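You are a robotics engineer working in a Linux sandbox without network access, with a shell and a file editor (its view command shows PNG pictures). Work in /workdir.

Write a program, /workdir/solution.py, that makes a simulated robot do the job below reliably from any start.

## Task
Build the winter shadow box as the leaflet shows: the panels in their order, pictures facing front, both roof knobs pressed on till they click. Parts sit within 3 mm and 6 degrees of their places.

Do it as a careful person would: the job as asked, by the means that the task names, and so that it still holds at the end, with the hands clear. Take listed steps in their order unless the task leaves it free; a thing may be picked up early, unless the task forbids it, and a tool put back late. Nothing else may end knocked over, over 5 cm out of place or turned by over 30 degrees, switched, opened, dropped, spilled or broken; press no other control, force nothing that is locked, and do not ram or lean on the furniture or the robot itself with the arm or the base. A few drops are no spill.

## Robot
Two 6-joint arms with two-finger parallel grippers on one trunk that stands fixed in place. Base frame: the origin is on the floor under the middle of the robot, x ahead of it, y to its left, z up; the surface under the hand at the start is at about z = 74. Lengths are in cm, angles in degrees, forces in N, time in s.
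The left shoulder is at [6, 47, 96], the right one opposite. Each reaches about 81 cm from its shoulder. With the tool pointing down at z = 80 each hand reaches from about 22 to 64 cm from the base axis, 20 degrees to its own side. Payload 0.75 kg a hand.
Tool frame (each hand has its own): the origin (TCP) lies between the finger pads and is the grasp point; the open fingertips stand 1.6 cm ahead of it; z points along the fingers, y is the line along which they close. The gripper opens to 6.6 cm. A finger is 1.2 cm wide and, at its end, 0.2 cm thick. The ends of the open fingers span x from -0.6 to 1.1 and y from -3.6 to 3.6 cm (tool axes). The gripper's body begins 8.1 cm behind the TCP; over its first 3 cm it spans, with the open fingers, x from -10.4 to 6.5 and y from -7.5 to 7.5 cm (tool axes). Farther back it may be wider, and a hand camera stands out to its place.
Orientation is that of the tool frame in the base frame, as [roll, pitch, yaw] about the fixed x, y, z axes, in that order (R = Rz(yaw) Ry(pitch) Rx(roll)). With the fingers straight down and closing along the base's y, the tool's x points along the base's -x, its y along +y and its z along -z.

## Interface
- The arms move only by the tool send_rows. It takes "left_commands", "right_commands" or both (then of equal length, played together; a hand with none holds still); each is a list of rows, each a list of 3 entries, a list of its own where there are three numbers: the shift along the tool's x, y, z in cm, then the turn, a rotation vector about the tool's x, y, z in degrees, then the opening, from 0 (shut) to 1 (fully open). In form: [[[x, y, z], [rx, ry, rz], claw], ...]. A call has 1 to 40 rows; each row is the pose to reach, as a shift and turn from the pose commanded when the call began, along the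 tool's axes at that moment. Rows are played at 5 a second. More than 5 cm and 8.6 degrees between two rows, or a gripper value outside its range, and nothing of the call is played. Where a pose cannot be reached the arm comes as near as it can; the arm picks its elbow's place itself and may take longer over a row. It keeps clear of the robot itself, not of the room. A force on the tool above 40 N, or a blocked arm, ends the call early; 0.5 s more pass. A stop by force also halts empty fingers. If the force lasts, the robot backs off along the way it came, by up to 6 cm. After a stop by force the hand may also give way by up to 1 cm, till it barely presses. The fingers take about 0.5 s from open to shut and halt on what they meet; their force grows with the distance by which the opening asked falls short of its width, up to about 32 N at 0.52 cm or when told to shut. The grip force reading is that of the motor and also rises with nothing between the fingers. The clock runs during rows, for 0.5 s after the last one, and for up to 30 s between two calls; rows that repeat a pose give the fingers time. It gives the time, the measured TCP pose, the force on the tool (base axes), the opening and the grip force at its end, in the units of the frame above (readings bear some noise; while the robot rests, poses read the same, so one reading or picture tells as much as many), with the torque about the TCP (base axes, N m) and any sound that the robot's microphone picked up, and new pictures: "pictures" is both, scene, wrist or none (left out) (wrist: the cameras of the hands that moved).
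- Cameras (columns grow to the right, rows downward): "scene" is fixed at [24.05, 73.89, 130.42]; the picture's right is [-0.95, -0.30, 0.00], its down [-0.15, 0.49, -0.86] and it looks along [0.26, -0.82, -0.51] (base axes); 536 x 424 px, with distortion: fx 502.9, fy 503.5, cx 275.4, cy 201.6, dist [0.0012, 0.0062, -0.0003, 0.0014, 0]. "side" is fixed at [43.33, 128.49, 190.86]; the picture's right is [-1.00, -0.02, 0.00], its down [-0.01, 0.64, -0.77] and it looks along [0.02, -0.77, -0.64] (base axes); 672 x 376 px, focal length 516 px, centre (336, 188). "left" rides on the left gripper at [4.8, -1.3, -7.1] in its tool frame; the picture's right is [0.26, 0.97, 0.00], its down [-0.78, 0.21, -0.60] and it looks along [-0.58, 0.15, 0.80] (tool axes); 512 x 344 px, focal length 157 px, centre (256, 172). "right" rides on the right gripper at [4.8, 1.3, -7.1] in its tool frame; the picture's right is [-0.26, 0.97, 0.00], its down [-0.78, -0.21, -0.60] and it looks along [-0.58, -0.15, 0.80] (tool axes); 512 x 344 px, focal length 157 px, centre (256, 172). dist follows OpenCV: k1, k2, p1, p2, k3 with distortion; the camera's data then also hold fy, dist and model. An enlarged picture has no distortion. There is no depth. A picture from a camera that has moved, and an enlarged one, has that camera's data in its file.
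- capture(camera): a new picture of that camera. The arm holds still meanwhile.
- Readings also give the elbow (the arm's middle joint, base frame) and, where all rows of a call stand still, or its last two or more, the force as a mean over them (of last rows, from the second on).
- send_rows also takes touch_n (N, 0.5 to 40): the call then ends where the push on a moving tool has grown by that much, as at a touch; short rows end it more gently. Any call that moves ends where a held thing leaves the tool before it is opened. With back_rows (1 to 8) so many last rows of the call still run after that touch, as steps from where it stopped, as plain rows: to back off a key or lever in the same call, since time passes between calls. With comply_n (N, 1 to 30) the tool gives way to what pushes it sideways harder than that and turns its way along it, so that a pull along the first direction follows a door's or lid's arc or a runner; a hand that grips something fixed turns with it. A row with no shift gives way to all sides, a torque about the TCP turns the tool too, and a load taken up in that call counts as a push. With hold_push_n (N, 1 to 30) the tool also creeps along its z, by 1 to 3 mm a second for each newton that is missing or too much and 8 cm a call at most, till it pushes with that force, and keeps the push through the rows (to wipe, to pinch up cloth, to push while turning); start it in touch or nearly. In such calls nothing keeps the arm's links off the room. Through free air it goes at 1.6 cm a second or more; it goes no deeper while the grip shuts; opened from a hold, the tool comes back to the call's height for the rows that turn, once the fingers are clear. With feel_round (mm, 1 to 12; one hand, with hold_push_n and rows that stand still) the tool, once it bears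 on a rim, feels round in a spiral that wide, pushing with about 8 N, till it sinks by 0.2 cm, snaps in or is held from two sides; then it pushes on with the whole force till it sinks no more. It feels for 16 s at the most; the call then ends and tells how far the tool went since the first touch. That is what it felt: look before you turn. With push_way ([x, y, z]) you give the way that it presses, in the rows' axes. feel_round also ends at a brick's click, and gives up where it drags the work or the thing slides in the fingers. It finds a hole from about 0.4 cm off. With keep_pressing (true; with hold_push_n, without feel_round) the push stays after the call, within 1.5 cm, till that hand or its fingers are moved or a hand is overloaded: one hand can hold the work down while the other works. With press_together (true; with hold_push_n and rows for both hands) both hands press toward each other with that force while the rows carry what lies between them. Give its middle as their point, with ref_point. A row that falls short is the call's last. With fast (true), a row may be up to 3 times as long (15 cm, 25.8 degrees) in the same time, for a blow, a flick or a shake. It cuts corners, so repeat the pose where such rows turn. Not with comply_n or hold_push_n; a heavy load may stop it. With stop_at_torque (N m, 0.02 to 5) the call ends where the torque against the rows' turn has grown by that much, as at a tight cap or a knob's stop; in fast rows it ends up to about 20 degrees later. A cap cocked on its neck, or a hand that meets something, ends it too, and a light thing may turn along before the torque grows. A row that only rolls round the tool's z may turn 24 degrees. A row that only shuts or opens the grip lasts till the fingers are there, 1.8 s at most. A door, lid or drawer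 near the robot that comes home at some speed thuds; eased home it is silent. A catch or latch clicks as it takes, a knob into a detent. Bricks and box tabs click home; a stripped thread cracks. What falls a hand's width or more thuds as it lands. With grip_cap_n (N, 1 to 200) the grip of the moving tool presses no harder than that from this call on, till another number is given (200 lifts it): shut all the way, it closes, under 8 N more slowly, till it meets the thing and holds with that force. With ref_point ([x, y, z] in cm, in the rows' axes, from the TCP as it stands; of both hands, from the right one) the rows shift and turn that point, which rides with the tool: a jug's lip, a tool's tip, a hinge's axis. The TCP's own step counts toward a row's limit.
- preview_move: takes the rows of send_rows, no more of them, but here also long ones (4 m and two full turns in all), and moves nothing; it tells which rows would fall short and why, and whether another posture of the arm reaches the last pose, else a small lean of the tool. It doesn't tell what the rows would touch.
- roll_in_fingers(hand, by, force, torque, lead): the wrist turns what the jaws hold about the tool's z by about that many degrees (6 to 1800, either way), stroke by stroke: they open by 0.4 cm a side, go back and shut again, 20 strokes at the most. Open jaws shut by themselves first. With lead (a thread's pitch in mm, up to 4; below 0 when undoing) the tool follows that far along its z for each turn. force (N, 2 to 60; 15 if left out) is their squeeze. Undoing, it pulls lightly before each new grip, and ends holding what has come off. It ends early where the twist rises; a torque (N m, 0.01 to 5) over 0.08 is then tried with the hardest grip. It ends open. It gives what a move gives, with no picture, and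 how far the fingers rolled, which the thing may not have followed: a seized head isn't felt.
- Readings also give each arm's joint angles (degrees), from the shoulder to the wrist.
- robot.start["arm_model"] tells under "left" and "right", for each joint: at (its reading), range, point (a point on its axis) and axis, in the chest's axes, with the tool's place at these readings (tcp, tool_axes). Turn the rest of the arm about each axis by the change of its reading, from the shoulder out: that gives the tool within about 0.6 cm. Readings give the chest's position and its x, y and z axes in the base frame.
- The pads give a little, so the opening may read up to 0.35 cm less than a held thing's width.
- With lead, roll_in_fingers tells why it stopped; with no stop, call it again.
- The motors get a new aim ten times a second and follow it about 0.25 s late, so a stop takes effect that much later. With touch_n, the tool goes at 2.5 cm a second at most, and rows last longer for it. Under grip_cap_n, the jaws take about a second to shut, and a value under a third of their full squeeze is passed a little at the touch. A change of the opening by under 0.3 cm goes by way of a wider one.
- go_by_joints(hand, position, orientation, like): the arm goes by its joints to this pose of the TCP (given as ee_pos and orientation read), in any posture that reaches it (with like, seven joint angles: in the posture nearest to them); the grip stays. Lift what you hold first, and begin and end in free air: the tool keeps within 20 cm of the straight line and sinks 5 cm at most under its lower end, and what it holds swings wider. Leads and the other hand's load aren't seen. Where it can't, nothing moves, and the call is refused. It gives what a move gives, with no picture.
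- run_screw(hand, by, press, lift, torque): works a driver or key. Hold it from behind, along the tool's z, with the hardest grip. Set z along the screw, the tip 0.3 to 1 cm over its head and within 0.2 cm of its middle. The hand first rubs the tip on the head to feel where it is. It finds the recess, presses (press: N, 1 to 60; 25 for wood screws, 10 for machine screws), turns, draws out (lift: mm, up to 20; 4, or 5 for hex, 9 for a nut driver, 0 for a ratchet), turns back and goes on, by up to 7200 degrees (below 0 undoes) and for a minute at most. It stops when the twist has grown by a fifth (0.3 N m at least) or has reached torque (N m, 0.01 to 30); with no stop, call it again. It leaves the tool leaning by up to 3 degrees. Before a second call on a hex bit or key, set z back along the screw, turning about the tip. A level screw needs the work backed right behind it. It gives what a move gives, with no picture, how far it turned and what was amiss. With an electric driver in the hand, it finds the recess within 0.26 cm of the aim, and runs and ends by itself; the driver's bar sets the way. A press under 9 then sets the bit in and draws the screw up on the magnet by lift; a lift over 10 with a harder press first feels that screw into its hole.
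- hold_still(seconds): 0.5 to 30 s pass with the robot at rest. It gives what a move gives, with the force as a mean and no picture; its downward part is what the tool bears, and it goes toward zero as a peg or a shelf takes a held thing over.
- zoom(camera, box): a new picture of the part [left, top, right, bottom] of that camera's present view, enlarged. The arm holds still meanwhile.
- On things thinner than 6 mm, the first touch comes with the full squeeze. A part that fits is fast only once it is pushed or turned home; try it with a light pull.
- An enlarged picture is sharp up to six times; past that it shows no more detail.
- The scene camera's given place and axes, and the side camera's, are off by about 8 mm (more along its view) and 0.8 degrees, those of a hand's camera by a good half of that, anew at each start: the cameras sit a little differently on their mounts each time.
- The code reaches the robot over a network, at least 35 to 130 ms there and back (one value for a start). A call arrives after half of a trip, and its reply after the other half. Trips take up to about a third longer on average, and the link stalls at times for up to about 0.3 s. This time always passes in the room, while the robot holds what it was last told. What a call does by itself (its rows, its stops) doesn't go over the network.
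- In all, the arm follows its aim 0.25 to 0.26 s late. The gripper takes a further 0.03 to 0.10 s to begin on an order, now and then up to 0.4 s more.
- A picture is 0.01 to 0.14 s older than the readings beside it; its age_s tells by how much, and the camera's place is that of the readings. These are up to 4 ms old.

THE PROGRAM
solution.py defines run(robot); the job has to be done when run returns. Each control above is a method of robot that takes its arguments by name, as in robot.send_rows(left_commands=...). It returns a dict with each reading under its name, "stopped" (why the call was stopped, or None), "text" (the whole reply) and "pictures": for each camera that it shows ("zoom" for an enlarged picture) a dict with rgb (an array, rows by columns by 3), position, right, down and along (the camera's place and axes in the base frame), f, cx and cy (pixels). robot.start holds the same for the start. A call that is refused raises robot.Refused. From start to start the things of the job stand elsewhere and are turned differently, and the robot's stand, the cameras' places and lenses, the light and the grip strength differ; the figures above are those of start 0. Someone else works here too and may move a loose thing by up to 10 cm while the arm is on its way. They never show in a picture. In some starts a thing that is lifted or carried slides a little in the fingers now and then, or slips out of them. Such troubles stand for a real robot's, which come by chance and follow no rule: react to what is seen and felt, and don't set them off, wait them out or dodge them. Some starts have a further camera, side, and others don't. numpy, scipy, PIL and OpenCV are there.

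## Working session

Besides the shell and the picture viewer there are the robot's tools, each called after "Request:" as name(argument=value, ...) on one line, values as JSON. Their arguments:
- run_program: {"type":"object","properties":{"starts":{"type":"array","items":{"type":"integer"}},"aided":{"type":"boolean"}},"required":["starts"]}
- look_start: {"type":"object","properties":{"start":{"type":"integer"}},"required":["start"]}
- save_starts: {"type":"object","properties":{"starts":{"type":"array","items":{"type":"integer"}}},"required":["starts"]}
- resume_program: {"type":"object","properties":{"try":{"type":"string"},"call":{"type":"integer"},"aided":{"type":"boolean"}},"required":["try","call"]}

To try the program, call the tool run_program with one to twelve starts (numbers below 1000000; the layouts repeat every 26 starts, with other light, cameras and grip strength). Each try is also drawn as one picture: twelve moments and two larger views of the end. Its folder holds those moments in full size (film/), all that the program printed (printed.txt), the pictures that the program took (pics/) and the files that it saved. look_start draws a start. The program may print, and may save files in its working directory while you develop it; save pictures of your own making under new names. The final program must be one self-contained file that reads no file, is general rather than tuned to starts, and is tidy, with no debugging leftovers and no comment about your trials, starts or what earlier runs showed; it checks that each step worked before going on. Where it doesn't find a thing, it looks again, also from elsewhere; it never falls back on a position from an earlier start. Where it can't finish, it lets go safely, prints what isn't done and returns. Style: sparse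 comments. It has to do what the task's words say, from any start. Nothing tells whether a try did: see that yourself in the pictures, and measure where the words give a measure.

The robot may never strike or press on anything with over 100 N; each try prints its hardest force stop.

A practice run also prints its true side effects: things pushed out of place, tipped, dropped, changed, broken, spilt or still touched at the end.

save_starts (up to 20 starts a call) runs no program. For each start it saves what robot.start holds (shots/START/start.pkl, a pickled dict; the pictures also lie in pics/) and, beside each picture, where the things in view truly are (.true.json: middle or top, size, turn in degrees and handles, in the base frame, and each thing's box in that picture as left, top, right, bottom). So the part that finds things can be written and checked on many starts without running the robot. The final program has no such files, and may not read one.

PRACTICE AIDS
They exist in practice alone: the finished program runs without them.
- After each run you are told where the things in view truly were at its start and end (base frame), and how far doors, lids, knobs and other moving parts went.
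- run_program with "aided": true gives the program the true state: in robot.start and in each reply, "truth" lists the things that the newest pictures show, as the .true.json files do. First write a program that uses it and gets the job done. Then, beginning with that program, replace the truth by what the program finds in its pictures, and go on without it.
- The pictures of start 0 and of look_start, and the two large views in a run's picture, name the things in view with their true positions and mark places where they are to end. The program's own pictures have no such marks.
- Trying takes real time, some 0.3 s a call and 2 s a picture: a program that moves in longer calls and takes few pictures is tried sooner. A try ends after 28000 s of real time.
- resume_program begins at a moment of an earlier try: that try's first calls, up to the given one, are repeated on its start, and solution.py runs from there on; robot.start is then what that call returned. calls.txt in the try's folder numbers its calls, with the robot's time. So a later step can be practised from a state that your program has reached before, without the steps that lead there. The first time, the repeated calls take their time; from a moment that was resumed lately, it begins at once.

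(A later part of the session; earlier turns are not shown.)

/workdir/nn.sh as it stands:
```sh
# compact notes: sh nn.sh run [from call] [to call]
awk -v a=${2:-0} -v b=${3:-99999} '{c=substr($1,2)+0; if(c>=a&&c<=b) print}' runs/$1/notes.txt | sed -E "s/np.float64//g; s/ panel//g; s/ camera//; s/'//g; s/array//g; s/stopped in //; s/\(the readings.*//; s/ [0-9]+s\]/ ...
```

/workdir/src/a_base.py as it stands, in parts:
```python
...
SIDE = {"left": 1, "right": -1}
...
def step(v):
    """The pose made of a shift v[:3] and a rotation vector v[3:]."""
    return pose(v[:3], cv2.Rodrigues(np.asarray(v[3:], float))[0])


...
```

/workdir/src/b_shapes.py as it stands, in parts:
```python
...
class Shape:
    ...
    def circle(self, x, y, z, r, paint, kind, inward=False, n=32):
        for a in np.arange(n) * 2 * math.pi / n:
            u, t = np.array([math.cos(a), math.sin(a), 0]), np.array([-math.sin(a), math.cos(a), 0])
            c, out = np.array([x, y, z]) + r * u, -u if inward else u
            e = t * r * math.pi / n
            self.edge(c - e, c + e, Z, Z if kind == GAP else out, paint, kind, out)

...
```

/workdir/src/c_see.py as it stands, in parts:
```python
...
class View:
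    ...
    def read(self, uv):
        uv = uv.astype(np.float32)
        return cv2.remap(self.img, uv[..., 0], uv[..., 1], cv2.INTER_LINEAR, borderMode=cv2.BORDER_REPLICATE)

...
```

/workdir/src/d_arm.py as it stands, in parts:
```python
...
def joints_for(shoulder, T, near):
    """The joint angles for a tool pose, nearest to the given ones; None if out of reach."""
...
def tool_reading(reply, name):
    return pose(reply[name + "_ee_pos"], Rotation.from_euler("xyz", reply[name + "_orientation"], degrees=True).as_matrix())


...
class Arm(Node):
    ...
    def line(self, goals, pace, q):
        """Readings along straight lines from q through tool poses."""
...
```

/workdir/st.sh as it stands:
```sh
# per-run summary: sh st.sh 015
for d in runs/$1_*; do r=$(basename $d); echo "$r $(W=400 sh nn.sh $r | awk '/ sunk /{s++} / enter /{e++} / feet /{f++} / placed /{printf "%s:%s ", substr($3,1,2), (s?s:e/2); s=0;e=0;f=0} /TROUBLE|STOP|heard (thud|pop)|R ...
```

```bash
cd /workdir && sh st.sh 015; ls runs | tail -20
```

```text
015_start55 [43 STOP row 5 right hand : the force on the tool] te:3 te:1 sk:1 mo:1 to:1 co:1 fi:1 sn:1 ar:1 ro:1 kn:1 kn:1 
015_start57 te:2 te:2 sk:1 mo:1 to:1 co:1 fi:1 [322 TROUBLE the fingers do not get round the sno] sn:1 ar:1 ro:1 kn:1 kn:1 
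015_start60 te:5 [174 TROUBLE the tea light is not where it was] te:3 sk:1 mo:1 to:1 co:1 fi:1 sn:1 ar:1 ro:1 kn:1 kn:1 
015_start63 [59 TROUBLE the tea light is not where it was] [111 TROUBLE the tea light is not to be found] [163 TROUBLE the tea light is not to be found] [215 TROUBLE the tea light is not to be found] [267 TROUBLE the tea light is not to be found] 
015_start64 te:2 te:4 sk:1 mo:1 to:1 co:1 fi:1 sn:1 ar:1 ro:1 [441 TROUBLE the knob is not where it was] kn:1 kn:1 
015_start66 te:2 [251 TROUBLE the tea light does not go down into ] te:10 sk:1 mo:1 to:1 co:1 fi:1 sn:1 ar:1 ro:1 kn:1 kn:1 
015_start67 te:5 [268 TROUBLE the tea light does not go down into ] [387 TROUBLE the tea light does not go down into ] te:21 sk:1 mo:1 to:1 co:1 fi:1 [676 TROUBLE the snowman does not enter its groov] sn:4.5 ar:1 ro:1 [799 TROUBLE the knob is not where it was] kn:1 kn:1 
015_start68 te:3 te:4 [198 TROUBLE the fingers do not get round the sky] sk:1 mo:1 to:1 co:1 fi:1 sn:1 ar:1 ro:1 kn:1 kn:1 
015_start73 te:8 te:3 sk:1 mo:1 to:1 co:1 fi:1 sn:1 ar:1 ro:2 kn:1 kn:1 
015_start75 te:3 te:1 sk:1 mo:1 to:1 co:1 fi:1 [408 TROUBLE the snowman does not enter its groov] sn:5 ar:1 ro:2 [558 STOP row 3 right hand : the force on the too] kn:1 kn:1 
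015_start76 te:1 te:1 sk:1 mo:1 to:1 co:1 fi:1 sn:1 ar:1 [366 TROUBLE the roof is not where it was] ro:1 kn:1 kn:1 
015_start78 te:3 te:3 sk:1 mo:1 to:1 co:1 fi:1 sn:1 ar:1 ro:3 kn:1 kn:1 
014_start11
014_start15
014_start16
014_start21
014_start3
014_start5
014_start52
014_start8
015_start55
015_start57
015_start60
015_start63
015_start64
015_start66
015_start67
015_start68
015_start73
015_start75
015_start76
015_start78
```

```bash
cd /workdir && W=190 sh nn.sh 015_start67 130 270 | grep -v look | head -80
```

```text
 132 sink .21 .04 .73 | 37.8 3.1 78.4 -75 T 37.7 3.5 78.2 -53.0 2 | 31.2 -.7 80.7 -90 T 31.4 -.4 80.7 -90.0 0 
 136 align 1 .21 .04 -.1 -> -.02 .02 -.02 
 137 sunk -.02 .01 .24 2.8 -2.8 4.6 
 138 press 0 .03 -.02 .02 6.2 -7.2 10.3 
 141 sink .1 .04 .15 | 37.9 3.1 77.8 -76 T 37.8 3.6 77.6 -54.0 0 | 31.2 -.7 80.7 -90 T 31.4 -.4 80.7 -90.0 0 
 146 placed tea light .04 -.06 .16 -1.12 1. -0. | 37.8 3.2 77.8 -76 T 37.8 3.6 77.6 -54.0 0 | 31.2 -.7 80.7 -91 T 31.4 -.4 80.7 -90.0 0 
 146 CHECKPOINT
 146 CHECKPOINT
 146 choose tea light left 3.1 -.02 .03 2.54 .18 -.21 -.96 0 -5. -26. 53. -15. 53. 51. 
 153 reach tea light -.01 -.07 .08 
 154 gap 3.52 -14.53 1.92 3.89 28.1
 155 rise 2.6 -.36 -.05 1.1 4.8 -.4 -7.8 3.52
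 156 rise 2.6 -.36 .04 1.79 6. -1.2 -5.8 3.52
 157 rise 2.6 -.71 .02 2.1 17.5 -2.4 -7.1 3.52
 158 rise 2.6 -.41 .15 3.1 5.6 .7 -5.9 3.52
 159 watch 35 35 34
 162 sink .35 .32 3.98 | 38. -5.2 81.6 -61 T 38.1 -4.7 81.5 -136.0 1 | 31.2 -.7 80.7 -91 T 31.4 -.4 80.7 -90.0 0 
 164 align 0 .35 .32 3.15 -> -.38 .08 -.18 
 166 sink -.29 .08 .59 | 37.8 -4.5 78.2 -60 T 37.9 -4.1 78.2 -136.0 0 | 31.2 -.7 80.7 -91 T 31.4 -.4 80.7 -90.0 0 
 177 align 4 -.29 .08 -.24 -> -.03 .02 .07 
 178 sunk .12 .05 .49 2.3 -1.3 6.4 
 179 press 0 .04 -.15 .31 2.3 -1.62 6.01 
 182 sink .34 0. .56 | 37.7 -5.1 78.2 -61 T 37.9 -4.7 78.1 -136.0 1 | 31.2 -.7 80.7 -91 T 31.4 -.4 80.7 -90.0 0 
 189 align 2 .34 0. -.27 -> -.02 -.03 -.12 
 190 sunk .02 -.02 .6 -7.1 12.9 3.6 
 191 press 0 -.07 -.03 .43 -8.9 12.3 .6 
 194 sink .06 -.1 .56 | 37.6 -4.9 78.2 -61 T 37.8 -4.4 78.1 -136.0 1 | 31.2 -.7 80.7 -91 T 31.4 -.4 80.7 -90.0 0 
 199 align 1 .06 -.1 -.27 -> -.05 -.03 -.15 
 200 sunk .06 0. .69 -5. 6.4 2.3 
 201 press 0 -.03 -.05 .48 11.8 -15.8 -.6 
 204 sink .06 -.02 .68 | 37.7 -4.9 78.3 -60 T 37.8 -4.5 78.2 -136.0 1 | 31.2 -.7 80.8 -91 T 31.4 -.4 80.7 -90.0 0 
 208 align 1 .06 -.02 -.15 -> -.01 0. -.08 
 209 sunk .07 .08 .7 1.6 .1 2.1 
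 210 press 0 -.06 .01 .51 -5.4 7.5 -.9 
 213 sink -.08 -.19 .69 | 37.5 -4.7 78.3 -61 T 37.7 -4.3 78.2 -136.0 1 | 31.2 -.7 80.8 -91 T 31.4 -.4 80.7 -90.0 0 
 219 align 2 -.08 -.19 -.14 -> -.03 -.04 .2 
 220 sunk .08 .06 .51 -8.3 11.3 5. 
 221 press 0 .06 -.1 .33 -7. 11.2 5.8 
 224 sink .2 .1 .59 | 37.8 -5. 78.2 -61 T 38.0 -4.6 78.1 -136.0 1 | 31.2 -.7 80.8 -91 T 31.4 -.4 80.7 -90.0 0 
 229 align 1 .2 .1 -.24 -> -.03 -0. -.1 
 230 sunk .07 .05 .64 -5.7 7.9 2.5 
 231 press 0 -.05 -.01 .47 -4.3 6.7 -.1 
 234 sink .01 -.09 .61 | 37.6 -4.8 78.3 -60 T 37.8 -4.4 78.2 -136.0 1 | 31.2 -.7 80.8 -91 T 31.4 -.4 80.7 -90.0 0 
 241 align 2 .01 -.09 -.22 -> -.02 -0. .14 
 242 sunk .27 .16 .88 1.4 -.4 4. 
 243 press 0 .04 -.19 .84 9.6 -13. .2 
 246 sink .37 .05 1.34 | 37.7 -5.1 79. -61 T 37.9 -4.7 78.9 -137.0 1 | 31.2 -.7 80.8 -91 T 31.4 -.4 80.7 -90.0 0 
 250 align 1 .37 .05 .51 -> -.04 .06 .01 
 251 sunk .14 .14 .79 -1.5 3.6 3.9 
 252 press 0 -.04 .04 .57 -10.6 13.9 -.7 
 255 sink .04 -.07 .75 | 37.6 -4.8 78.4 -60 T 37.8 -4.4 78.3 -137.0 1 | 31.2 -.7 80.8 -91 T 31.4 -.4 80.7 -90.0 0 
 265 align 4 .04 -.07 -.08 -> -.02 .09 -.1 
 266 sunk .14 .1 .64 6. -7.4 3.5 
 267 press 0 -.13 .03 .45 -14.7 20. -.2 
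 268 TROUBLE the tea light does not go down into its place
 269 rise 1.3 -.07 .32 .11 8.3 -9.6 -6.3 3.52
 270 rise 1.3 -.27 .2 .72 1.1 -2.8 -7.6 3.52
```

```bash
cd /workdir && cat v/b.py; W=190 sh nn.sh 015_start73 60 200 | grep -v look | head -70
```

```text
import pickle,sys,numpy as np
L=pickle.load(open(f'runs/{sys.argv[1]}/log.pkl','rb')); h=sys.argv[2]
for i in range(int(sys.argv[3]),int(sys.argv[4])+1):
    n,k,d=L[i]
    if isinstance(d,str) or h+'_ee_pos' not in d: print(i,n); continue
    r=k.get(h+'_commands'); print(i,n,d['time'],len(r or []),r and np.round(r[-1][0],1),{a:b for a,b in k.items() if 'comm' not in a},d[h+'_ee_pos'],d[h+'_force'],d[h+'_finger_gap'],d[h+'_gripper_force'],d.get('heard',''),d['stopped'] or '')
 60 reach tea light .03 -.06 -.1 
 61 gap 3.54 2.67 -2.78 -1. 32.7
 62 rise 2.6 -.08 .12 1.68 -1.1 1.4 -8. 3.54
 63 rise 2.6 -.26 .21 2.35 6. -10.5 -7.4 3.54
 71 CHECKPOINT
 71 frame way 2.96 3.07 3.84 3.83 
 71 choose frame right 1.2 6.8 -5.22 9.44 0. .26 -.97 0 45. -30. 46. -17. 61. -131. 
 71 carry 16 29. -0. -90
 78 reach frame .01 -.09 -.1 
 79 gap 1.77 -2.91 -1.97 3.92 33.4
 80 carried .39 -.52 -1.14 -1.17 -.99 .27 -9.9 -9.2 -8.9 1.77
 81 carried .14 -.29 -.93 -.74 -.59 .37 4. 4.4 -8.6 1.77
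 82 carried .14 -.29 -.92 -.73 -.58 .36 21.5 22.5 -7.6 1.77
 83 carried .21 -.13 -.25 -.05 -.47 -.03 14.6 18.7 -9.8 1.77
 84 carried -.09 .1 .28 .1 .28 -.06 10.4 17.7 -9.9 1.77
 85 carried -.01 .12 .32 .42 .23 .1 7.6 17.3 -10.6 1.77
 86 carried .08 .01 .4 -.07 .35 -.16 -3.9 -14.6 -4.5 1.77
 92 frame | 28.9 -.4 80.8 -88 T 29.6 -.3 80.7 -88.0 0 
 92 CHECKPOINT
 92 choose tea light right 2.3 -.84 0. 2.31 .28 -0. -.96 0 44. -46. 96. -6. 54. -1. 
 98 reach tea light .03 .06 .04 
 99 gap 3.54 2.2 2.37 7.35 33.3
 100 rise 2.7 -0. -.12 2.37 -2. -.4 -9.2 3.54
 101 watch 35 35 34
 104 sink .37 .06 3.48 | 35.4 3.6 81.2 106 T 36.0 3.5 81.0 -113.0 1 | 28.9 -.2 80.8 -89 T 29.6 -.3 80.7 -88.0 0 
 106 align 0 .37 .06 2.65 -> .11 .02 -.17 
 108 sink .23 0. .64 | 35.4 3.7 78.3 107 T 36.0 3.6 78.1 -113.0 1 | 28.9 -.2 80.8 -89 T 29.6 -.3 80.7 -88.0 0 
 114 align 2 .23 0. -.19 -> 0. .07 .03 
 115 sunk -.06 .04 .55 -6.1 -7.5 7.1 
 116 press 0 .05 .06 .34 -9.3 -13.5 6. 
 119 sink .06 .01 .48 | 35.4 3.8 78.2 106 T 36.0 3.8 78.0 -114.0 1 | 28.9 -.2 80.8 -89 T 29.6 -.3 80.7 -88.0 0 
 124 align 1 .06 .01 -.35 -> .04 0. -.18 
 125 sunk .01 .14 .5 1.1 .2 4.4 
 126 press 0 .12 -.02 .27 -.9 -.6 5. 
 129 sink -.04 .09 .33 | 35.4 3.7 78. 107 T 36.0 3.7 77.9 -114.0 1 | 28.9 -.4 80.8 -89 T 29.6 -.5 80.7 -89.0 0 
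 136 align 2 -.04 .09 -.5 -> .01 .02 -.04 
 137 sunk -.12 .16 .66 .7 .8 4.7 
 138 press 0 .03 -.08 .48 -3.5 -5.3 -1.5 
 141 sink .17 -.03 .7 | 35.3 3.4 78.4 105 T 35.9 3.4 78.2 -115.0 1 | 28.9 -.5 80.8 -90 T 29.5 -.6 80.7 -89.0 0 
 147 align 2 .17 -.03 -.13 -> -.03 -.02 .02 
 148 sunk -.08 .05 .54 -3.8 -4.5 5.2 
 149 press 0 .03 .09 .35 -7.2 -8.9 3.5 
 152 sink .06 .05 .48 | 35.4 3.5 78.1 105 T 36.0 3.5 78.0 -115.0 1 | 28.9 -.5 80.8 -90 T 29.5 -.6 80.7 -89.0 0 
 157 align 1 .06 .05 -.35 -> -.05 0. .14 
 158 sunk -.12 .21 .66 -5.6 -8. 7.6 
 159 press 0 .04 -.07 .45 -4.7 -6.1 -1.7 
 162 sink .05 .01 .64 | 35.4 3.3 78.3 105 T 35.9 3.3 78.1 -115.0 1 | 28.8 -.6 80.8 -90 T 29.5 -.7 80.7 -90.0 0 
 166 align 1 .05 .01 -.19 -> -.03 .04 -.09 
 167 sunk -.08 .13 .62 -1.5 -2.5 4.9 
 168 press 0 .11 .05 .42 5.9 7.8 -1. 
 171 sink .13 .01 .64 | 35.4 3.2 78.3 105 T 35.9 3.2 78.1 -116.0 0 | 28.8 -.6 80.8 -90 T 29.5 -.7 80.7 -90.0 0 
 173 align 0 .13 .01 -.19 -> .03 -.05 -.12 
 174 sunk .01 .02 .66 -5.3 -8.4 4.2 
 175 press 0 .04 -.02 .49 -1.3 -.1 -1.9 
 178 sink .24 -.04 .68 | 35.3 3.1 78.3 105 T 35.9 3.0 78.2 -116.0 1 | 28.8 -.6 80.8 -90 T 29.5 -.7 80.7 -90.0 0 
 184 align 2 .24 -.04 -.15 -> .05 -.02 .11 
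 185 sunk -.08 .06 .39 -2.9 -3.5 5.2 
 186 press 0 .03 .07 .1 -.6 .3 5. 
 189 sink .04 .06 .22 | 35.4 3.3 77.9 105 T 36.0 3.3 77.7 -116.0 1 | 28.8 -.6 80.8 -90 T 29.5 -.7 80.7 -90.0 0 
 194 placed tea light -.07 -.01 .09 .6 .53 0. | 35.4 3.3 77.7 105 T 36.0 3.3 77.6 -116.0 0 | 28.8 -.6 80.8 -90 T 29.5 -.7 80.7 -90.0 0 
 194 CHECKPOINT
 194 CHECKPOINT
 194 choose tea light left 2.3 -.84 0. 2.31 .28 -0. -.96 0 -42. -47. 96. 1. 56. 3. 
```

```bash
cd /workdir && cat replay.py; ls runs/015_start67 | head -30; cat v/sub.py
```

```text
# replay(RUN, source, call): runs the source on the logged replies up to that call; gives the globals, the bench and the reply
import pickle,sys,os,numpy as np,cv2
class Halt(BaseException): pass
def unpack(d):
    d=dict(d); d['pictures']={k:{**v,'rgb':cv2.imdecode(v['rgb'],1)} for k,v in d.get('pictures',{}).items()}; return d
def replay(run,source,call,patch=None):
    L=pickle.load(open(f'/workdir/runs/{run}/log.pkl','rb')); src=open(source).read()
    os.makedirs('/tmp/rp'+run,exist_ok=True); os.chdir('/tmp/rp'+run); G={}; exec(src,G)
    if patch: patch(G)
    box={}; init=G['Bench'].__init__
    def i2(s,r): box['b']=s; init(s,r)
    G['Bench'].__init__=i2
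    class R:
        class Refused(Exception): pass
        start=unpack(L[0][2]); i=0
        def __getattr__(s,n):
            def f(**k):
                s.i+=1
                if s.i>=len(L): raise Halt
                m,kk,d=L[s.i]
                if m!=n: print('DIVERGED',s.i,m,n); raise Halt
                if isinstance(d,str): raise s.Refused(d)
                d=unpack(d)
                if s.i==call: box['d']=d; box['k']=kk; raise Halt
                return d
            return f
    try: G['_run'](G['_Rec'](R()))
    except Halt: pass
    os.chdir('/workdir')
    return G,box['b'],box.get('d'),box.get('k')
def overlay(G,view,best,name,scale=2):
    im=cv2.resize(np.ascontiguousarray(view.rgb[...,::-1]),None,fx=scale,fy=scale,interpolation=cv2.INTER_CUBIC)
    for u,w,k in zip(best['S']['uv'],best['fit'],best['S']['kind']):
        if k!=3: cv2.circle(im,tuple(np.round(((u+.5)*scale-.5)*8).astype(int).tolist()),10,(0,255,0) if w>.3 else (255,0,255),-1,cv2.LINE_AA,3)
    cv2.imwrite(name,im)
calls.txt
ck0.pkl
ck146.pkl
ck40.pkl
ck454.pkl
ck488.pkl
ck521.pkl
ck555.pkl
ck587.pkl
ck59.pkl
ck617.pkl
ck697.pkl
ck751.pkl
ck793.pkl
ck840.pkl
film
film.png
log.pkl
notes.txt
o0004.jpg
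o0007.jpg
o0011.jpg
o0014.jpg
o0016.jpg
o0018.jpg
o0020.jpg
o0022.jpg
o0024.jpg
o0026.jpg
o0028.jpg
def sub(p,*pairs):
    p='/workdir/src/'+p+'.py'; s=open(p).read()
    for a,b in pairs:
        assert s.count(a)==1,(p,a,s.count(a)); s=s.replace(a,b)
    open(p,'w').write(s)
```

```bash
cd /workdir && cat > v/j.py <<'E'
import pickle,sys,numpy as np
run,h,a,b=sys.argv[1],sys.argv[2],int(sys.argv[3]),int(sys.argv[4])
G={}; exec(open('src/a_base.py').read()+open('src/b_shapes.py').read()+open('src/c_see.py').read()+open('src/d_arm.py').read(),G); globals().update(G)
np.set_printoptions(precision=2,suppress=True,linewidth=200)
L=pickle.load(open(f'runs/{run}/log.pkl','rb')); st=L[0][2]; s=SIDE[h]
sh=st["chest position"]+np.array(st["arm_model"][h]["point"][1]); aim=tool_reading(st,h)
def Q(d):
    A=d[h+"_joint angles"]; q=np.radians([-s*A[0],A[1]-78.7,A[3]-11.3,-s*A[4],A[5],-s*A[6]]); return joints_for(sh,tool_reading(d,h),q)
pq=pc=None
for i,(n,k,d) in enumerate(L):
    if isinstance(d,str) or n!='send_rows': continue
    r=k.get(h+'_commands')
    if r: aim=tool_reading(d,h) if d['stopped'] else aim@step(np.r_[r[-1][0],np.radians(r[-1][1])])
    q=Q(d); c=joints_for(sh,aim,q)
    if a<=i<=b and pq is not None and c is not None and pc is not None:
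        print(i,len(r or []),'dcmd',np.degrees(c-pc),'dq',np.degrees(q-pq),'lag',np.degrees(c-q),'z %.2f'%d[h+'_ee_pos'][2])
    pq,pc=q,c
    if i==b: print(np.degrees(q))
E
python3 v/j.py 015_start67 left 183 232
```

```text
183 4 dcmd [ 0.02 -1.72 -1.28  0.53  1.97 -0.43] dq [-0.03  0.07 -0.31  0.45  1.39 -0.5 ] lag [-0.09 -1.8  -0.16 -0.07  0.    0.03] z 78.86
184 2 dcmd [ 0.76 -0.67  1.97  0.44 -1.01 -0.35] dq [ 0.27 -0.32  0.49  0.61 -0.41 -0.53] lag [ 0.4  -2.15  1.31 -0.24 -0.61  0.21] z 78.89
185 10 dcmd [-0.67  1.63  0.35 -0.93 -1.1   0.73] dq [-0.17 -0.36  0.91 -0.7  -0.92  0.57] lag [-0.1  -0.17  0.76 -0.47 -0.79  0.37] z 78.86
186 2 dcmd [ 0.67 -1.7  -1.22  0.91  1.66 -0.76] dq [ 0.44  0.08 -0.96  0.6   1.49 -0.35] lag [ 0.12 -1.94  0.5  -0.16 -0.62 -0.03] z 79.20
187 11 dcmd [-0.66  1.55  1.17 -0.95 -1.74  0.74] dq [-0.35 -0.08  0.93 -0.78 -1.78  0.42] lag [-0.19 -0.32  0.73 -0.33 -0.57  0.28] z 78.90
188 2 dcmd [ 0.6  -1.57 -1.34  0.99  1.87 -0.8 ] dq [ 0.35  0.09 -0.69  0.57  1.62 -0.47] lag [ 0.06 -1.98  0.09  0.09 -0.32 -0.05] z 79.08
189 11 dcmd [-0.69  1.5   1.15 -0.93 -1.72  0.72] dq [-0.47 -0.09  0.52 -0.52 -1.48  0.58] lag [-0.16 -0.39  0.71 -0.32 -0.56  0.09] z 78.99
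190 4 dcmd [ 0.01  0.53  0.07 -0.06 -0.64  0.12] dq [-0.    0.1   0.03 -0.07 -0.24  0.16] lag [-0.15  0.03  0.75 -0.31 -0.96  0.05] z 78.88
191 4 dcmd [ 0.   -0.45 -0.1   0.07  0.51 -0.1 ] dq [-0.03  0.05 -0.09  0.05  0.17 -0.07] lag [-0.12 -0.47  0.74 -0.29 -0.62  0.02] z 78.87
192 2 dcmd [-0.05 -0.28 -0.12 -0.01  0.45  0.16] dq [-0.01  0.04 -0.02 -0.05  0.06  0.02] lag [-0.15 -0.78  0.64 -0.26 -0.24  0.16] z 78.84
195 4 dcmd [ 0.   -1.19 -1.16  0.63  1.7  -0.66] dq [-0.08  0.01 -0.98  0.64  1.91 -0.8 ] lag [-0.07 -1.99  0.46 -0.26 -0.45  0.31] z 79.24
196 2 dcmd [ 0.8  -0.17  1.04 -0.46 -0.95  0.34] dq [ 0.56 -0.06  0.39 -0.29 -0.7   0.46] lag [ 0.17 -2.1   1.12 -0.43 -0.7   0.19] z 79.14
197 9 dcmd [-0.69  1.48  0.35 -0.35 -1.1   0.35] dq [-0.49 -0.15  0.88 -0.27 -1.46  0.04] lag [-0.02 -0.47  0.59 -0.51 -0.34  0.5 ] z 78.89
198 2 dcmd [ 0.74 -1.5  -1.28  0.89  1.84 -0.64] dq [ 0.51  0.04 -0.9   0.72  1.7  -0.24] lag [ 0.2  -2.01  0.21 -0.34 -0.19  0.11] z 79.22
199 10 dcmd [-0.64  1.43  1.09 -0.95 -1.65  0.7 ] dq [-0.41  0.07  0.57 -0.81 -1.28  0.32] lag [-0.03 -0.64  0.73 -0.48 -0.57  0.49] z 78.95
200 4 dcmd [ 0.02  0.47  0.14 -0.11 -0.7   0.26] dq [-0.01 -0.09  0.21 -0.16 -0.5   0.2 ] lag [-0.   -0.08  0.66 -0.42 -0.76  0.56] z 78.96
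201 4 dcmd [ 0.   -0.69 -0.2   0.14  0.75 -0.23] dq [ 0.01 -0.02  0.14 -0.06 -0.05 -0.03] lag [-0.01 -0.76  0.32 -0.23  0.04  0.36] z 78.91
202 2 dcmd [-0.02 -0.34  0.11 -0.09  0.08 -0.15] dq [ 0.01  0.05 -0.13 -0.04  0.17  0.01] lag [-0.05 -1.14  0.56 -0.28 -0.06  0.2 ] z 78.93
205 2 dcmd [ 0.7  -1.14 -0.24  0.86  1.14 -0.27] dq [ 0.59 -0.12  0.13  0.53  1.   -0.07] lag [ 0.06 -2.16  0.2   0.06  0.09  0.  ] z 78.90
206 11 dcmd [-0.63  1.39  0.68 -0.95 -1.65  0.73] dq [-0.42 -0.08  0.28 -0.64 -1.46  0.53] lag [-0.15 -0.69  0.59 -0.25 -0.11  0.21] z 78.94
207 2 dcmd [ 0.56 -1.39 -1.26  1.03  1.85 -0.84] dq [ 0.31 -0.01 -0.86  0.67  1.99 -0.62] lag [ 0.1  -2.08  0.2   0.11 -0.25 -0.01] z 79.29
208 10 dcmd [-0.67  1.35  1.09 -0.91 -1.58  0.72] dq [-0.46 -0.01  0.74 -0.49 -1.72  0.36] lag [-0.12 -0.71  0.54 -0.32 -0.12  0.35] z 79.00
209 4 dcmd [ 0.01  0.59  0.02 -0.07 -0.57  0.22] dq [ 0.01  0.02  0.11 -0.07 -0.46  0.18] lag [-0.12 -0.14  0.45 -0.32 -0.23  0.38] z 78.94
210 4 dcmd [ 0.   -0.66 -0.19  0.14  0.63 -0.23] dq [-0.02 -0.01  0.03 -0.01  0.42 -0.01] lag [-0.1  -0.79  0.23 -0.17 -0.02  0.17] z 78.92
211 2 dcmd [-0.02 -0.4   0.16 -0.06  0.24  0.  ] dq [-0.02 -0.09  0.14 -0.05  0.23 -0.08] lag [-0.1  -1.1   0.25 -0.18 -0.01  0.25] z 78.93
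214 2 dcmd [ 0.71 -0.88 -1.18  0.94  1.41 -0.79] dq [ 0.48  0.04 -1.19  0.88  1.76 -0.51] lag [ 0.13 -2.02  0.27 -0.11 -0.36 -0.03] z 79.40
215 10 dcmd [-0.67  1.35  1.04 -0.9  -1.54  0.72] dq [-0.43 -0.09  0.49 -0.68 -1.2   0.28] lag [-0.1  -0.58  0.83 -0.34 -0.7   0.41] z 79.33
216 1 dcmd [ 0.66 -1.23 -1.06  0.92  1.49 -0.75] dq [ 0.44  0.   -0.31  0.55  0.91 -0.28] lag [ 0.11 -1.81  0.08  0.04 -0.12 -0.06] z 79.42
217 10 dcmd [-0.66  1.39  1.15 -0.91 -1.64  0.73] dq [-0.4  -0.07  0.62 -0.51 -1.04  0.18] lag [-0.15 -0.36  0.61 -0.36 -0.72  0.5 ] z 79.24
218 1 dcmd [ 0.62 -1.21 -1.32  0.92  1.63 -0.74] dq [ 0.42  0.07 -0.74  0.53  1.17 -0.19] lag [ 0.05 -1.64  0.03  0.03 -0.26 -0.04] z 79.49
219 11 dcmd [-0.68  1.47  1.1  -0.91 -1.7   0.76] dq [-0.5  -0.05  0.58 -0.53 -1.2   0.37] lag [-0.12 -0.12  0.54 -0.35 -0.76  0.35] z 79.31
220 4 dcmd [ 0.01  0.83  0.03 -0.1  -0.76  0.18] dq [ 0.01  0.56 -0.04 -0.12 -0.83  0.29] lag [-0.12  0.16  0.61 -0.33 -0.7   0.24] z 78.79
221 4 dcmd [ 0.    0.    0.   -0.   -0.01  0.  ] dq [ 0.01  0.03 -0.03 -0.    0.01  0.01] lag [-0.13  0.14  0.64 -0.33 -0.71  0.23] z 78.78
222 2 dcmd [-0.01 -0.28 -0.09 -0.01  0.04  0.15] dq [-0.    0.02 -0.14  0.02  0.11 -0.04] lag [-0.13 -0.16  0.69 -0.36 -0.78  0.42] z 78.83
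225 4 dcmd [-0.   -1.63 -1.36  0.75  2.11 -0.84] dq [-0.07 -0.01 -0.83  0.69  1.49 -0.69] lag [-0.06 -1.78  0.16 -0.3  -0.16  0.26] z 79.18
226 1 dcmd [ 0.74 -0.39  1.38 -0.52 -0.75  0.54] dq [ 0.44 -0.16  0.96 -0.35 -0.77  0.39] lag [ 0.24 -2.01  0.58 -0.47 -0.15  0.42] z 78.88
227 11 dcmd [-0.67  1.57  0.35 -0.35 -1.1   0.35] dq [-0.31 -0.16  0.32 -0.49 -0.81  0.64] lag [-0.12 -0.27  0.61 -0.34 -0.43  0.12] z 78.95
228 2 dcmd [ 0.66 -1.61 -1.12  0.93  1.86 -0.84] dq [ 0.39  0.15 -0.98  0.63  1.59 -0.61] lag [ 0.15 -2.03  0.47 -0.04 -0.17 -0.11] z 79.22
229 11 dcmd [-0.67  1.52  1.09 -0.91 -1.68  0.7 ] dq [-0.42 -0.12  0.82 -0.52 -1.23  0.11] lag [-0.1  -0.4   0.73 -0.43 -0.62  0.48] z 78.98
230 4 dcmd [ 0.02  0.48  0.2  -0.14 -0.71  0.3 ] dq [-0.01  0.06  0.1  -0.07 -0.49  0.16] lag [-0.07  0.02  0.83 -0.49 -0.84  0.62] z 78.89
231 4 dcmd [ 0.   -0.66 -0.14  0.1   0.73 -0.17] dq [-0.02  0.06 -0.13  0.04  0.45  0.03] lag [-0.05 -0.69  0.83 -0.43 -0.57  0.42] z 78.88
232 2 dcmd [-0.06 -0.24 -0.21  0.13  0.54 -0.18] dq [ 0.   -0.02  0.01 -0.03  0.27 -0.18] lag [-0.11 -0.91  0.61 -0.27 -0.3   0.42] z 78.89
[-52.87 -21.06  38.54 -16.6   65.41  61.65]
```

```bash
cd /workdir && cat > v/lagdata.py <<'E'
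import pickle,sys,glob,numpy as np
G={}; exec(open('src/a_base.py').read()+open('src/b_shapes.py').read()+open('src/c_see.py').read()+open('src/d_arm.py').read(),G); globals().update(G)
out={}
for f in sorted(glob.glob('runs/%s_*/log.pkl'%sys.argv[1])):
    L=pickle.load(open(f,'rb')); st=L[0][2]
    notes=open(f.replace('log.pkl','notes.txt')).read().split('\n')
    tag={}
    for l in notes:
        if l.startswith('['):
            w=l.split(); tag.setdefault(int(w[0][1:]),[]).append(w[2] if len(w)>2 else '')
    for h,s in SIDE.items():
        sh=st["chest position"]+np.array(st["arm_model"][h]["point"][1]); aim=tool_reading(st,h)
        def Q(d):
            A=d[h+"_joint angles"]; q=np.radians([-s*A[0],A[1]-78.7,A[3]-11.3,-s*A[4],A[5],-s*A[6]]); r=joints_for(sh,tool_reading(d,h),q); return q if r is None else r
        pq=Q(st); pc=pq; rec=[]; pt=0
        for i,(n,k,d) in enumerate(L):
            if isinstance(d,str) or n!='send_rows': continue
            r=k.get(h+'_commands'); q=Q(d)
            cs=[pc]
            if r:
                for row in r:
                    c=joints_for(sh,aim@step(np.r_[row[0],np.radians(row[1])]),cs[-1]); cs.append(cs[-1] if c is None else c)
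                aim=tool_reading(d,h) if d['stopped'] else aim@step(np.r_[r[-1][0],np.radians(r[-1][1])])
            rec.append(dict(i=i,cs=np.array(cs),q0=pq,q=q,stop=bool(d['stopped']),gap=d[h+'_finger_gap'],tag=tag.get(i,[]),t=d['time'],dt=d['time']-pt,moved=bool(r),f=d[h+'_force'])); pt=d['time']
            pq=q; pc=q if (r and d['stopped']) else cs[-1]
        out[f.split('/')[1],h]=rec
pickle.dump(out,open('v/lag%s.pkl'%sys.argv[1],'wb'))
E
python3 v/lagdata.py 015
cat > v/lagplot.py <<'E'
import pickle,numpy as np,cv2
D=pickle.load(open('v/lag015.pkl','rb'))
keys=list(D)[:8]
W,H=260,200
im=np.full((H*4,W*6,3),255,np.uint8)
def load(q):
    a=q[1]; b=q[1]+q[2]; c=b+q[4]
    return [0,30.58*np.cos(a)+30*np.cos(b),30*np.cos(b),0,0,0]
for r,key in enumerate([k for k in D if k[0][-2:] in('67','73')]):
    for j in range(6):
        x0,y0=W*j,H*r
        for g in range(-3,3): cv2.line(im,(x0,int(y0+80-g*38)),(x0+W-8,int(y0+80-g*38)),(220,220,220) if g else (0,0,0))
        for e in D[key]:
            if not e['moved'] or e['stop'] or set(e['tag'])&{'press','sunk','enter','carried','down','rise'}: continue
            cs=np.degrees(e['cs'][:,j]); dq=np.degrees(e['q'][j]-e['q0'][j]); d=np.diff(cs)
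            if abs(dq)<0.3 or (d*np.sign(dq)<-0.02).any(): continue
            Lg=cs[-1]-np.degrees(e['q'][j]); q=e['q']
            x=(30.58*np.cos(q[1])+30*np.cos(q[1]+q[2]))/62 if j<2 else (np.cos(q[1]+q[2])+1)/2 if j==2 else np.degrees(q[4])/125
            big=abs(dq)>4
            cv2.circle(im,(int(x0+x*(W-10)),int(y0+80-Lg*38)),2,((0,0,255) if dq>0 else (255,0,0)) if not big else ((0,160,255) if dq>0 else (255,200,0)),-1)
cv2.imwrite('v/lag.png',im)
E
python3 v/lagplot.py
```

```text
(no output)
```

View /workdir/v/lag.png

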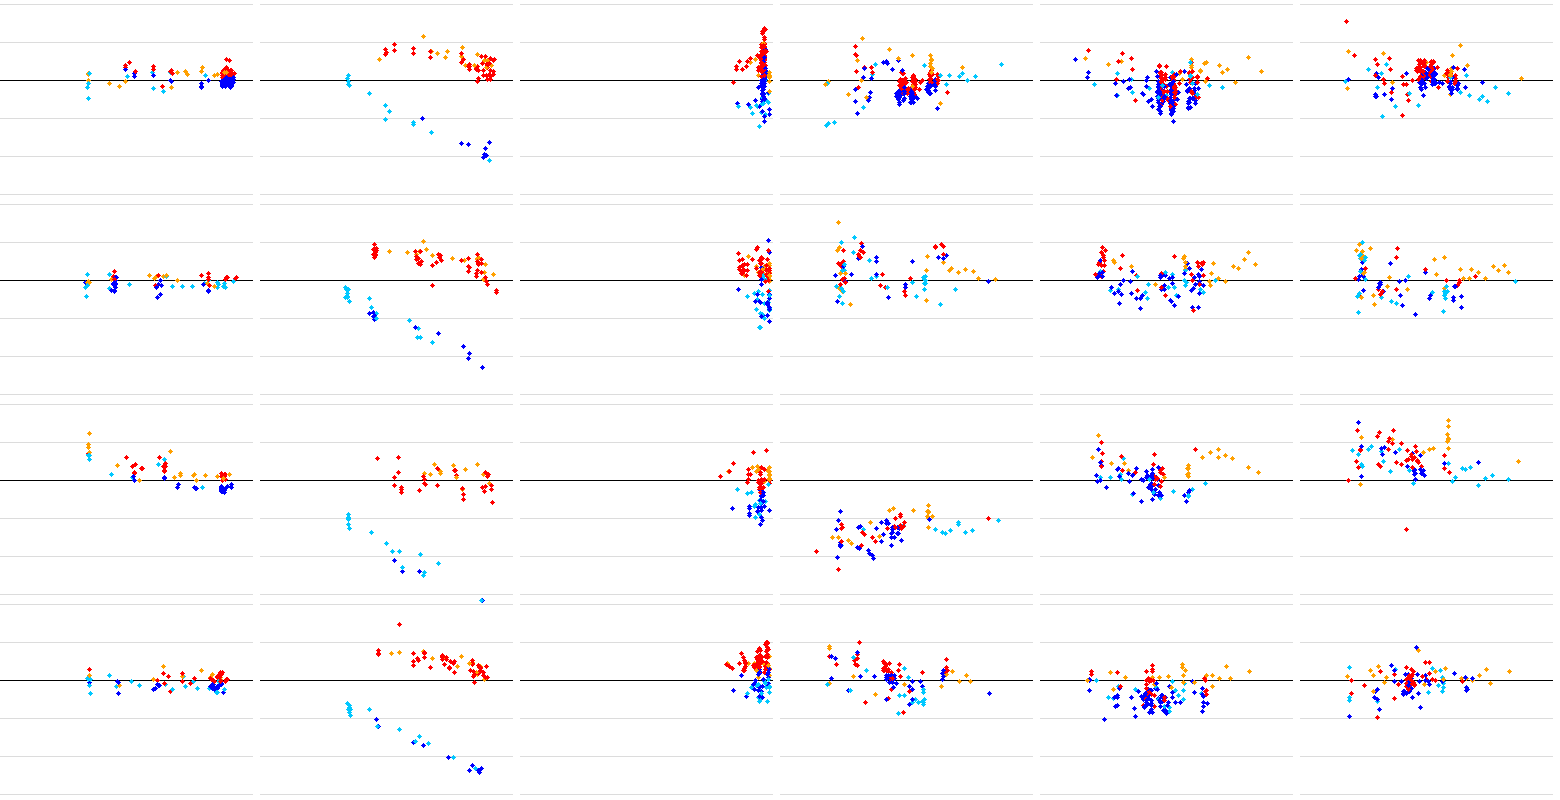

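```bash
cd /workdir && cat > v/lagfit.py <<'E'
import pickle,numpy as np,sys
from scipy import optimize
np.set_printoptions(precision=2,suppress=True,linewidth=200)
D=pickle.load(open('v/lag015.pkl','rb'))
BAD={'press','sunk','enter','carried','down','rise','gap'}
def feats(q):
    # horizontal lever of forearm+hand and of the whole arm, tool pitch
    a,b=q[1],q[1]+q[2]
    hx=np.cos(b)*np.cos(q[4])-np.sin(b)*np.sin(q[4])*np.cos(q[3])
    return np.cos(a),np.cos(b),hx
# edge observations
for j in range(6):
    rows=[];y=[];grp=[]
    for g,(key,rec) in enumerate(D.items()):
        seg=0
        for e in rec:
            if e['stop']: seg+=1
            if not e['moved'] or e['stop'] or set(e['tag'])&BAD: continue
            cs=np.degrees(e['cs'][:,j]); dq=np.degrees(e['q'][j]-e['q0'][j]); d=np.diff(cs)
            if abs(dq)<0.3 or (d*np.sign(dq)<-0.02).any(): continue
            s=np.sign(dq); f=feats(e['q']); big=min(1,np.abs(d).max()/1.5)
            rows.append([*f,s,*(s*np.array(f)),s*big]); y.append(cs[-1]-np.degrees(e['q'][j])); grp.append(g*10+seg)
    A=np.array(rows);y=np.array(y);grp=np.array(grp)
    U=np.unique(grp); B=(grp[:,None]==U)*1.0
    c=np.linalg.lstsq(np.c_[A,B],y,rcond=None)[0]; r=y-np.c_[A,B]@c
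    print(j,len(y),'centre',c[:3],'half',c[3:8],'bias mean %.2f sd %.2f'%(c[8:].mean(),c[8:].std()),'rms %.2f'%r.std())
    half=[]
    for g in np.unique(grp//10):
        m=grp//10==g; h=A[m,3:8]@c[3:8]; half.append(1+(r[m]@h)/(h@h))
    print('   scale per arm',np.array(half).round(1))
E
python3 v/lagfit.py
```

```text
0 1974 centre [-0.   -0.06  0.04] half [ 0.23  0.01 -0.12 -0.04 -0.03] bias mean 0.06 sd 0.17 rms 0.19
   scale per arm [ 1.4  0.8  1.1  1.3  1.1  1.1 -0.5  0.5  1.1  0.9  1.3  1.2  1.   0.8  1.1  0.6  1.5  0.9  0.9  0.7  1.3  0.9  0.9  1. ]
1 1805 centre [-1.2  -1.08 -0.25] half [0.53 0.47 0.22 0.07 0.09] bias mean 1.11 sd 0.32 rms 0.22
   scale per arm [1.1 1.  1.  1.  0.9 0.9 1.  1.1 1.1 1.  1.1 1.  0.9 1.  1.  0.9 1.1 1.1 1.  1.  1.  1.  0.9 1. ]
2 2305 centre [0.54 0.38 0.01] half [ 0.49 -0.15 -0.17  0.04  0.22] bias mean -0.66 sd 0.17 rms 0.32
   scale per arm [1.1 0.8 1.1 1.1 1.1 1.2 1.  0.9 1.  0.9 0.9 1.1 1.1 1.2 0.7 1.1 1.1 0.9 1.  0.9 0.8 1.2 0.7 1. ]
3 2329 centre [-0.08  0.    0.04] half [-0.26 -0.15  0.57 -0.03 -0.04] bias mean -0.07 sd 0.56 rms 0.41
   scale per arm [1.1 0.7 1.1 0.9 0.6 1.3 0.4 0.5 1.2 1.3 1.  1.5 1.1 0.6 1.1 1.  0.8 1.2 0.8 0.9 1.4 1.1 1.5 1.2]
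4 2714 centre [-0.4  -0.68 -0.05] half [ 0.23 -0.   -0.14 -0.03  0.18] bias mean 0.78 sd 0.17 rms 0.28
   scale per arm [1.5 0.9 1.  1.1 0.9 1.  1.4 0.9 1.  0.9 0.8 0.9 0.9 1.  1.  1.3 1.  1.  1.2 1.2 0.6 1.3 0.8 0.9]
5 2345 centre [ 0.03 -0.07  0.07] half [-0.06  0.07  0.09 -0.04  0.15] bias mean 0.08 sd 0.28 rms 0.36
   scale per arm [ 1.8  1.1  0.8  1.   0.6  1.  -0.4  0.7  1.8  1.6  0.8  1.   1.2  1.3  0.4  0.9  1.3  0.8  1.2  0.6  1.5  1.   1.1  0.8]
```

```bash
cd /workdir && cat > v/lagsim.py <<'E'
import pickle,numpy as np,sys
from scipy import optimize
np.set_printoptions(precision=2,suppress=True,linewidth=200)
D=pickle.load(open('v/lag015.pkl','rb'))
BAD={'press','sunk','enter','carried','down','rise','gap'}
R=[]
for key,rec in D.items():
    r=[]
    for e in rec:
        if not e['moved']: continue
        q=e['q']; cs=np.degrees(e['cs'])
        reach=(np.cos(q[1])+np.cos(q[1]+q[2]))/2
        small=np.abs(cs-cs[0]).max()<3.5 and np.abs(cs-cs[0]).max()>0.1
        bad=e['stop'] or bool(set(e['tag'])&BAD)
        r.append((cs,np.degrees(e['q0']),np.degrees(q),reach,np.cos(q[1]+q[2]),small and not bad,bad,'align' in e['tag']))
    R.append(r)
def sim(j,p,out=None):
    h0,h1,c0,c1,g,gb=p; errs=[]
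    for r in R:
        b=0
        for cs,q0,q,reach,cb,small,bad,al in r:
            x=reach-0.8
            h=max(h0+h1*x,0.0); c=b+c0+c1*x; v=q0[j]
            for u in cs[1:,j]: v=min(max(v,u-c-h),u-c+h)
            e=q[j]-v
            if not bad: b-=(g if small else gb)*min(max(e,-1.7),1.7)
            if small:
                errs.append(e)
                if out is not None: out.append((e,al))
    return np.array(errs)
for j in range(6):
    p0=[[.1,0,0,0,.6,.6],[1.15,1.3,-.9,-2,.7,.7],[.35,0,0,0,.6,.6],[.2,0,0,0,.5,.5],[.2,0,0,0,.5,.5],[.2,0,0,0,.5,.5]][j]
    s=optimize.least_squares(lambda p: sim(j,p),p0,loss='soft_l1',f_scale=.2,diff_step=None,max_nfev=12,x_scale=.1)
    o=[]; e=sim(j,s.x,o); o=np.array(o)
    print(j,s.x,len(e),'rms %.3f mad %.3f'%(e.std(),1.48*np.median(np.abs(e))),'align: mean %.3f rms %.3f'%(o[o[:,1]>0,0].mean(),o[o[:,1]>0,0].std()),flush=True)
E
time python3 v/lagsim.py
```

```text
0 [ 0.14  0.08 -7.95 -0.25  0.35  0.55] 1959 rms 0.093 mad 0.079 align: mean -0.006 rms 0.104
1 [ 1.15  0.92  4.61 -2.69  0.35  0.48] 1959 rms 0.140 mad 0.099 align: mean 0.009 rms 0.141
2 [ 0.38 -0.47 -4.05  1.32  0.16  0.33] 1959 rms 0.264 mad 0.223 align: mean 0.004 rms 0.210
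3 [ 0.16  0.09 10.23 -2.11  0.32  0.87] 1959 rms 0.211 mad 0.167 align: mean 0.014 rms 0.283
4 [ 0.22 -0.21  1.71 -0.94  0.15  0.23] 1959 rms 0.254 mad 0.238 align: mean -0.005 rms 0.239
5 [ 0.17  0.1  -0.27 -0.18  0.26  0.53] 1959 rms 0.240 mad 0.201 align: mean -0.056 rms 0.300
real	0m9.974s
user	0m14.960s
sys	0m0.093s
```

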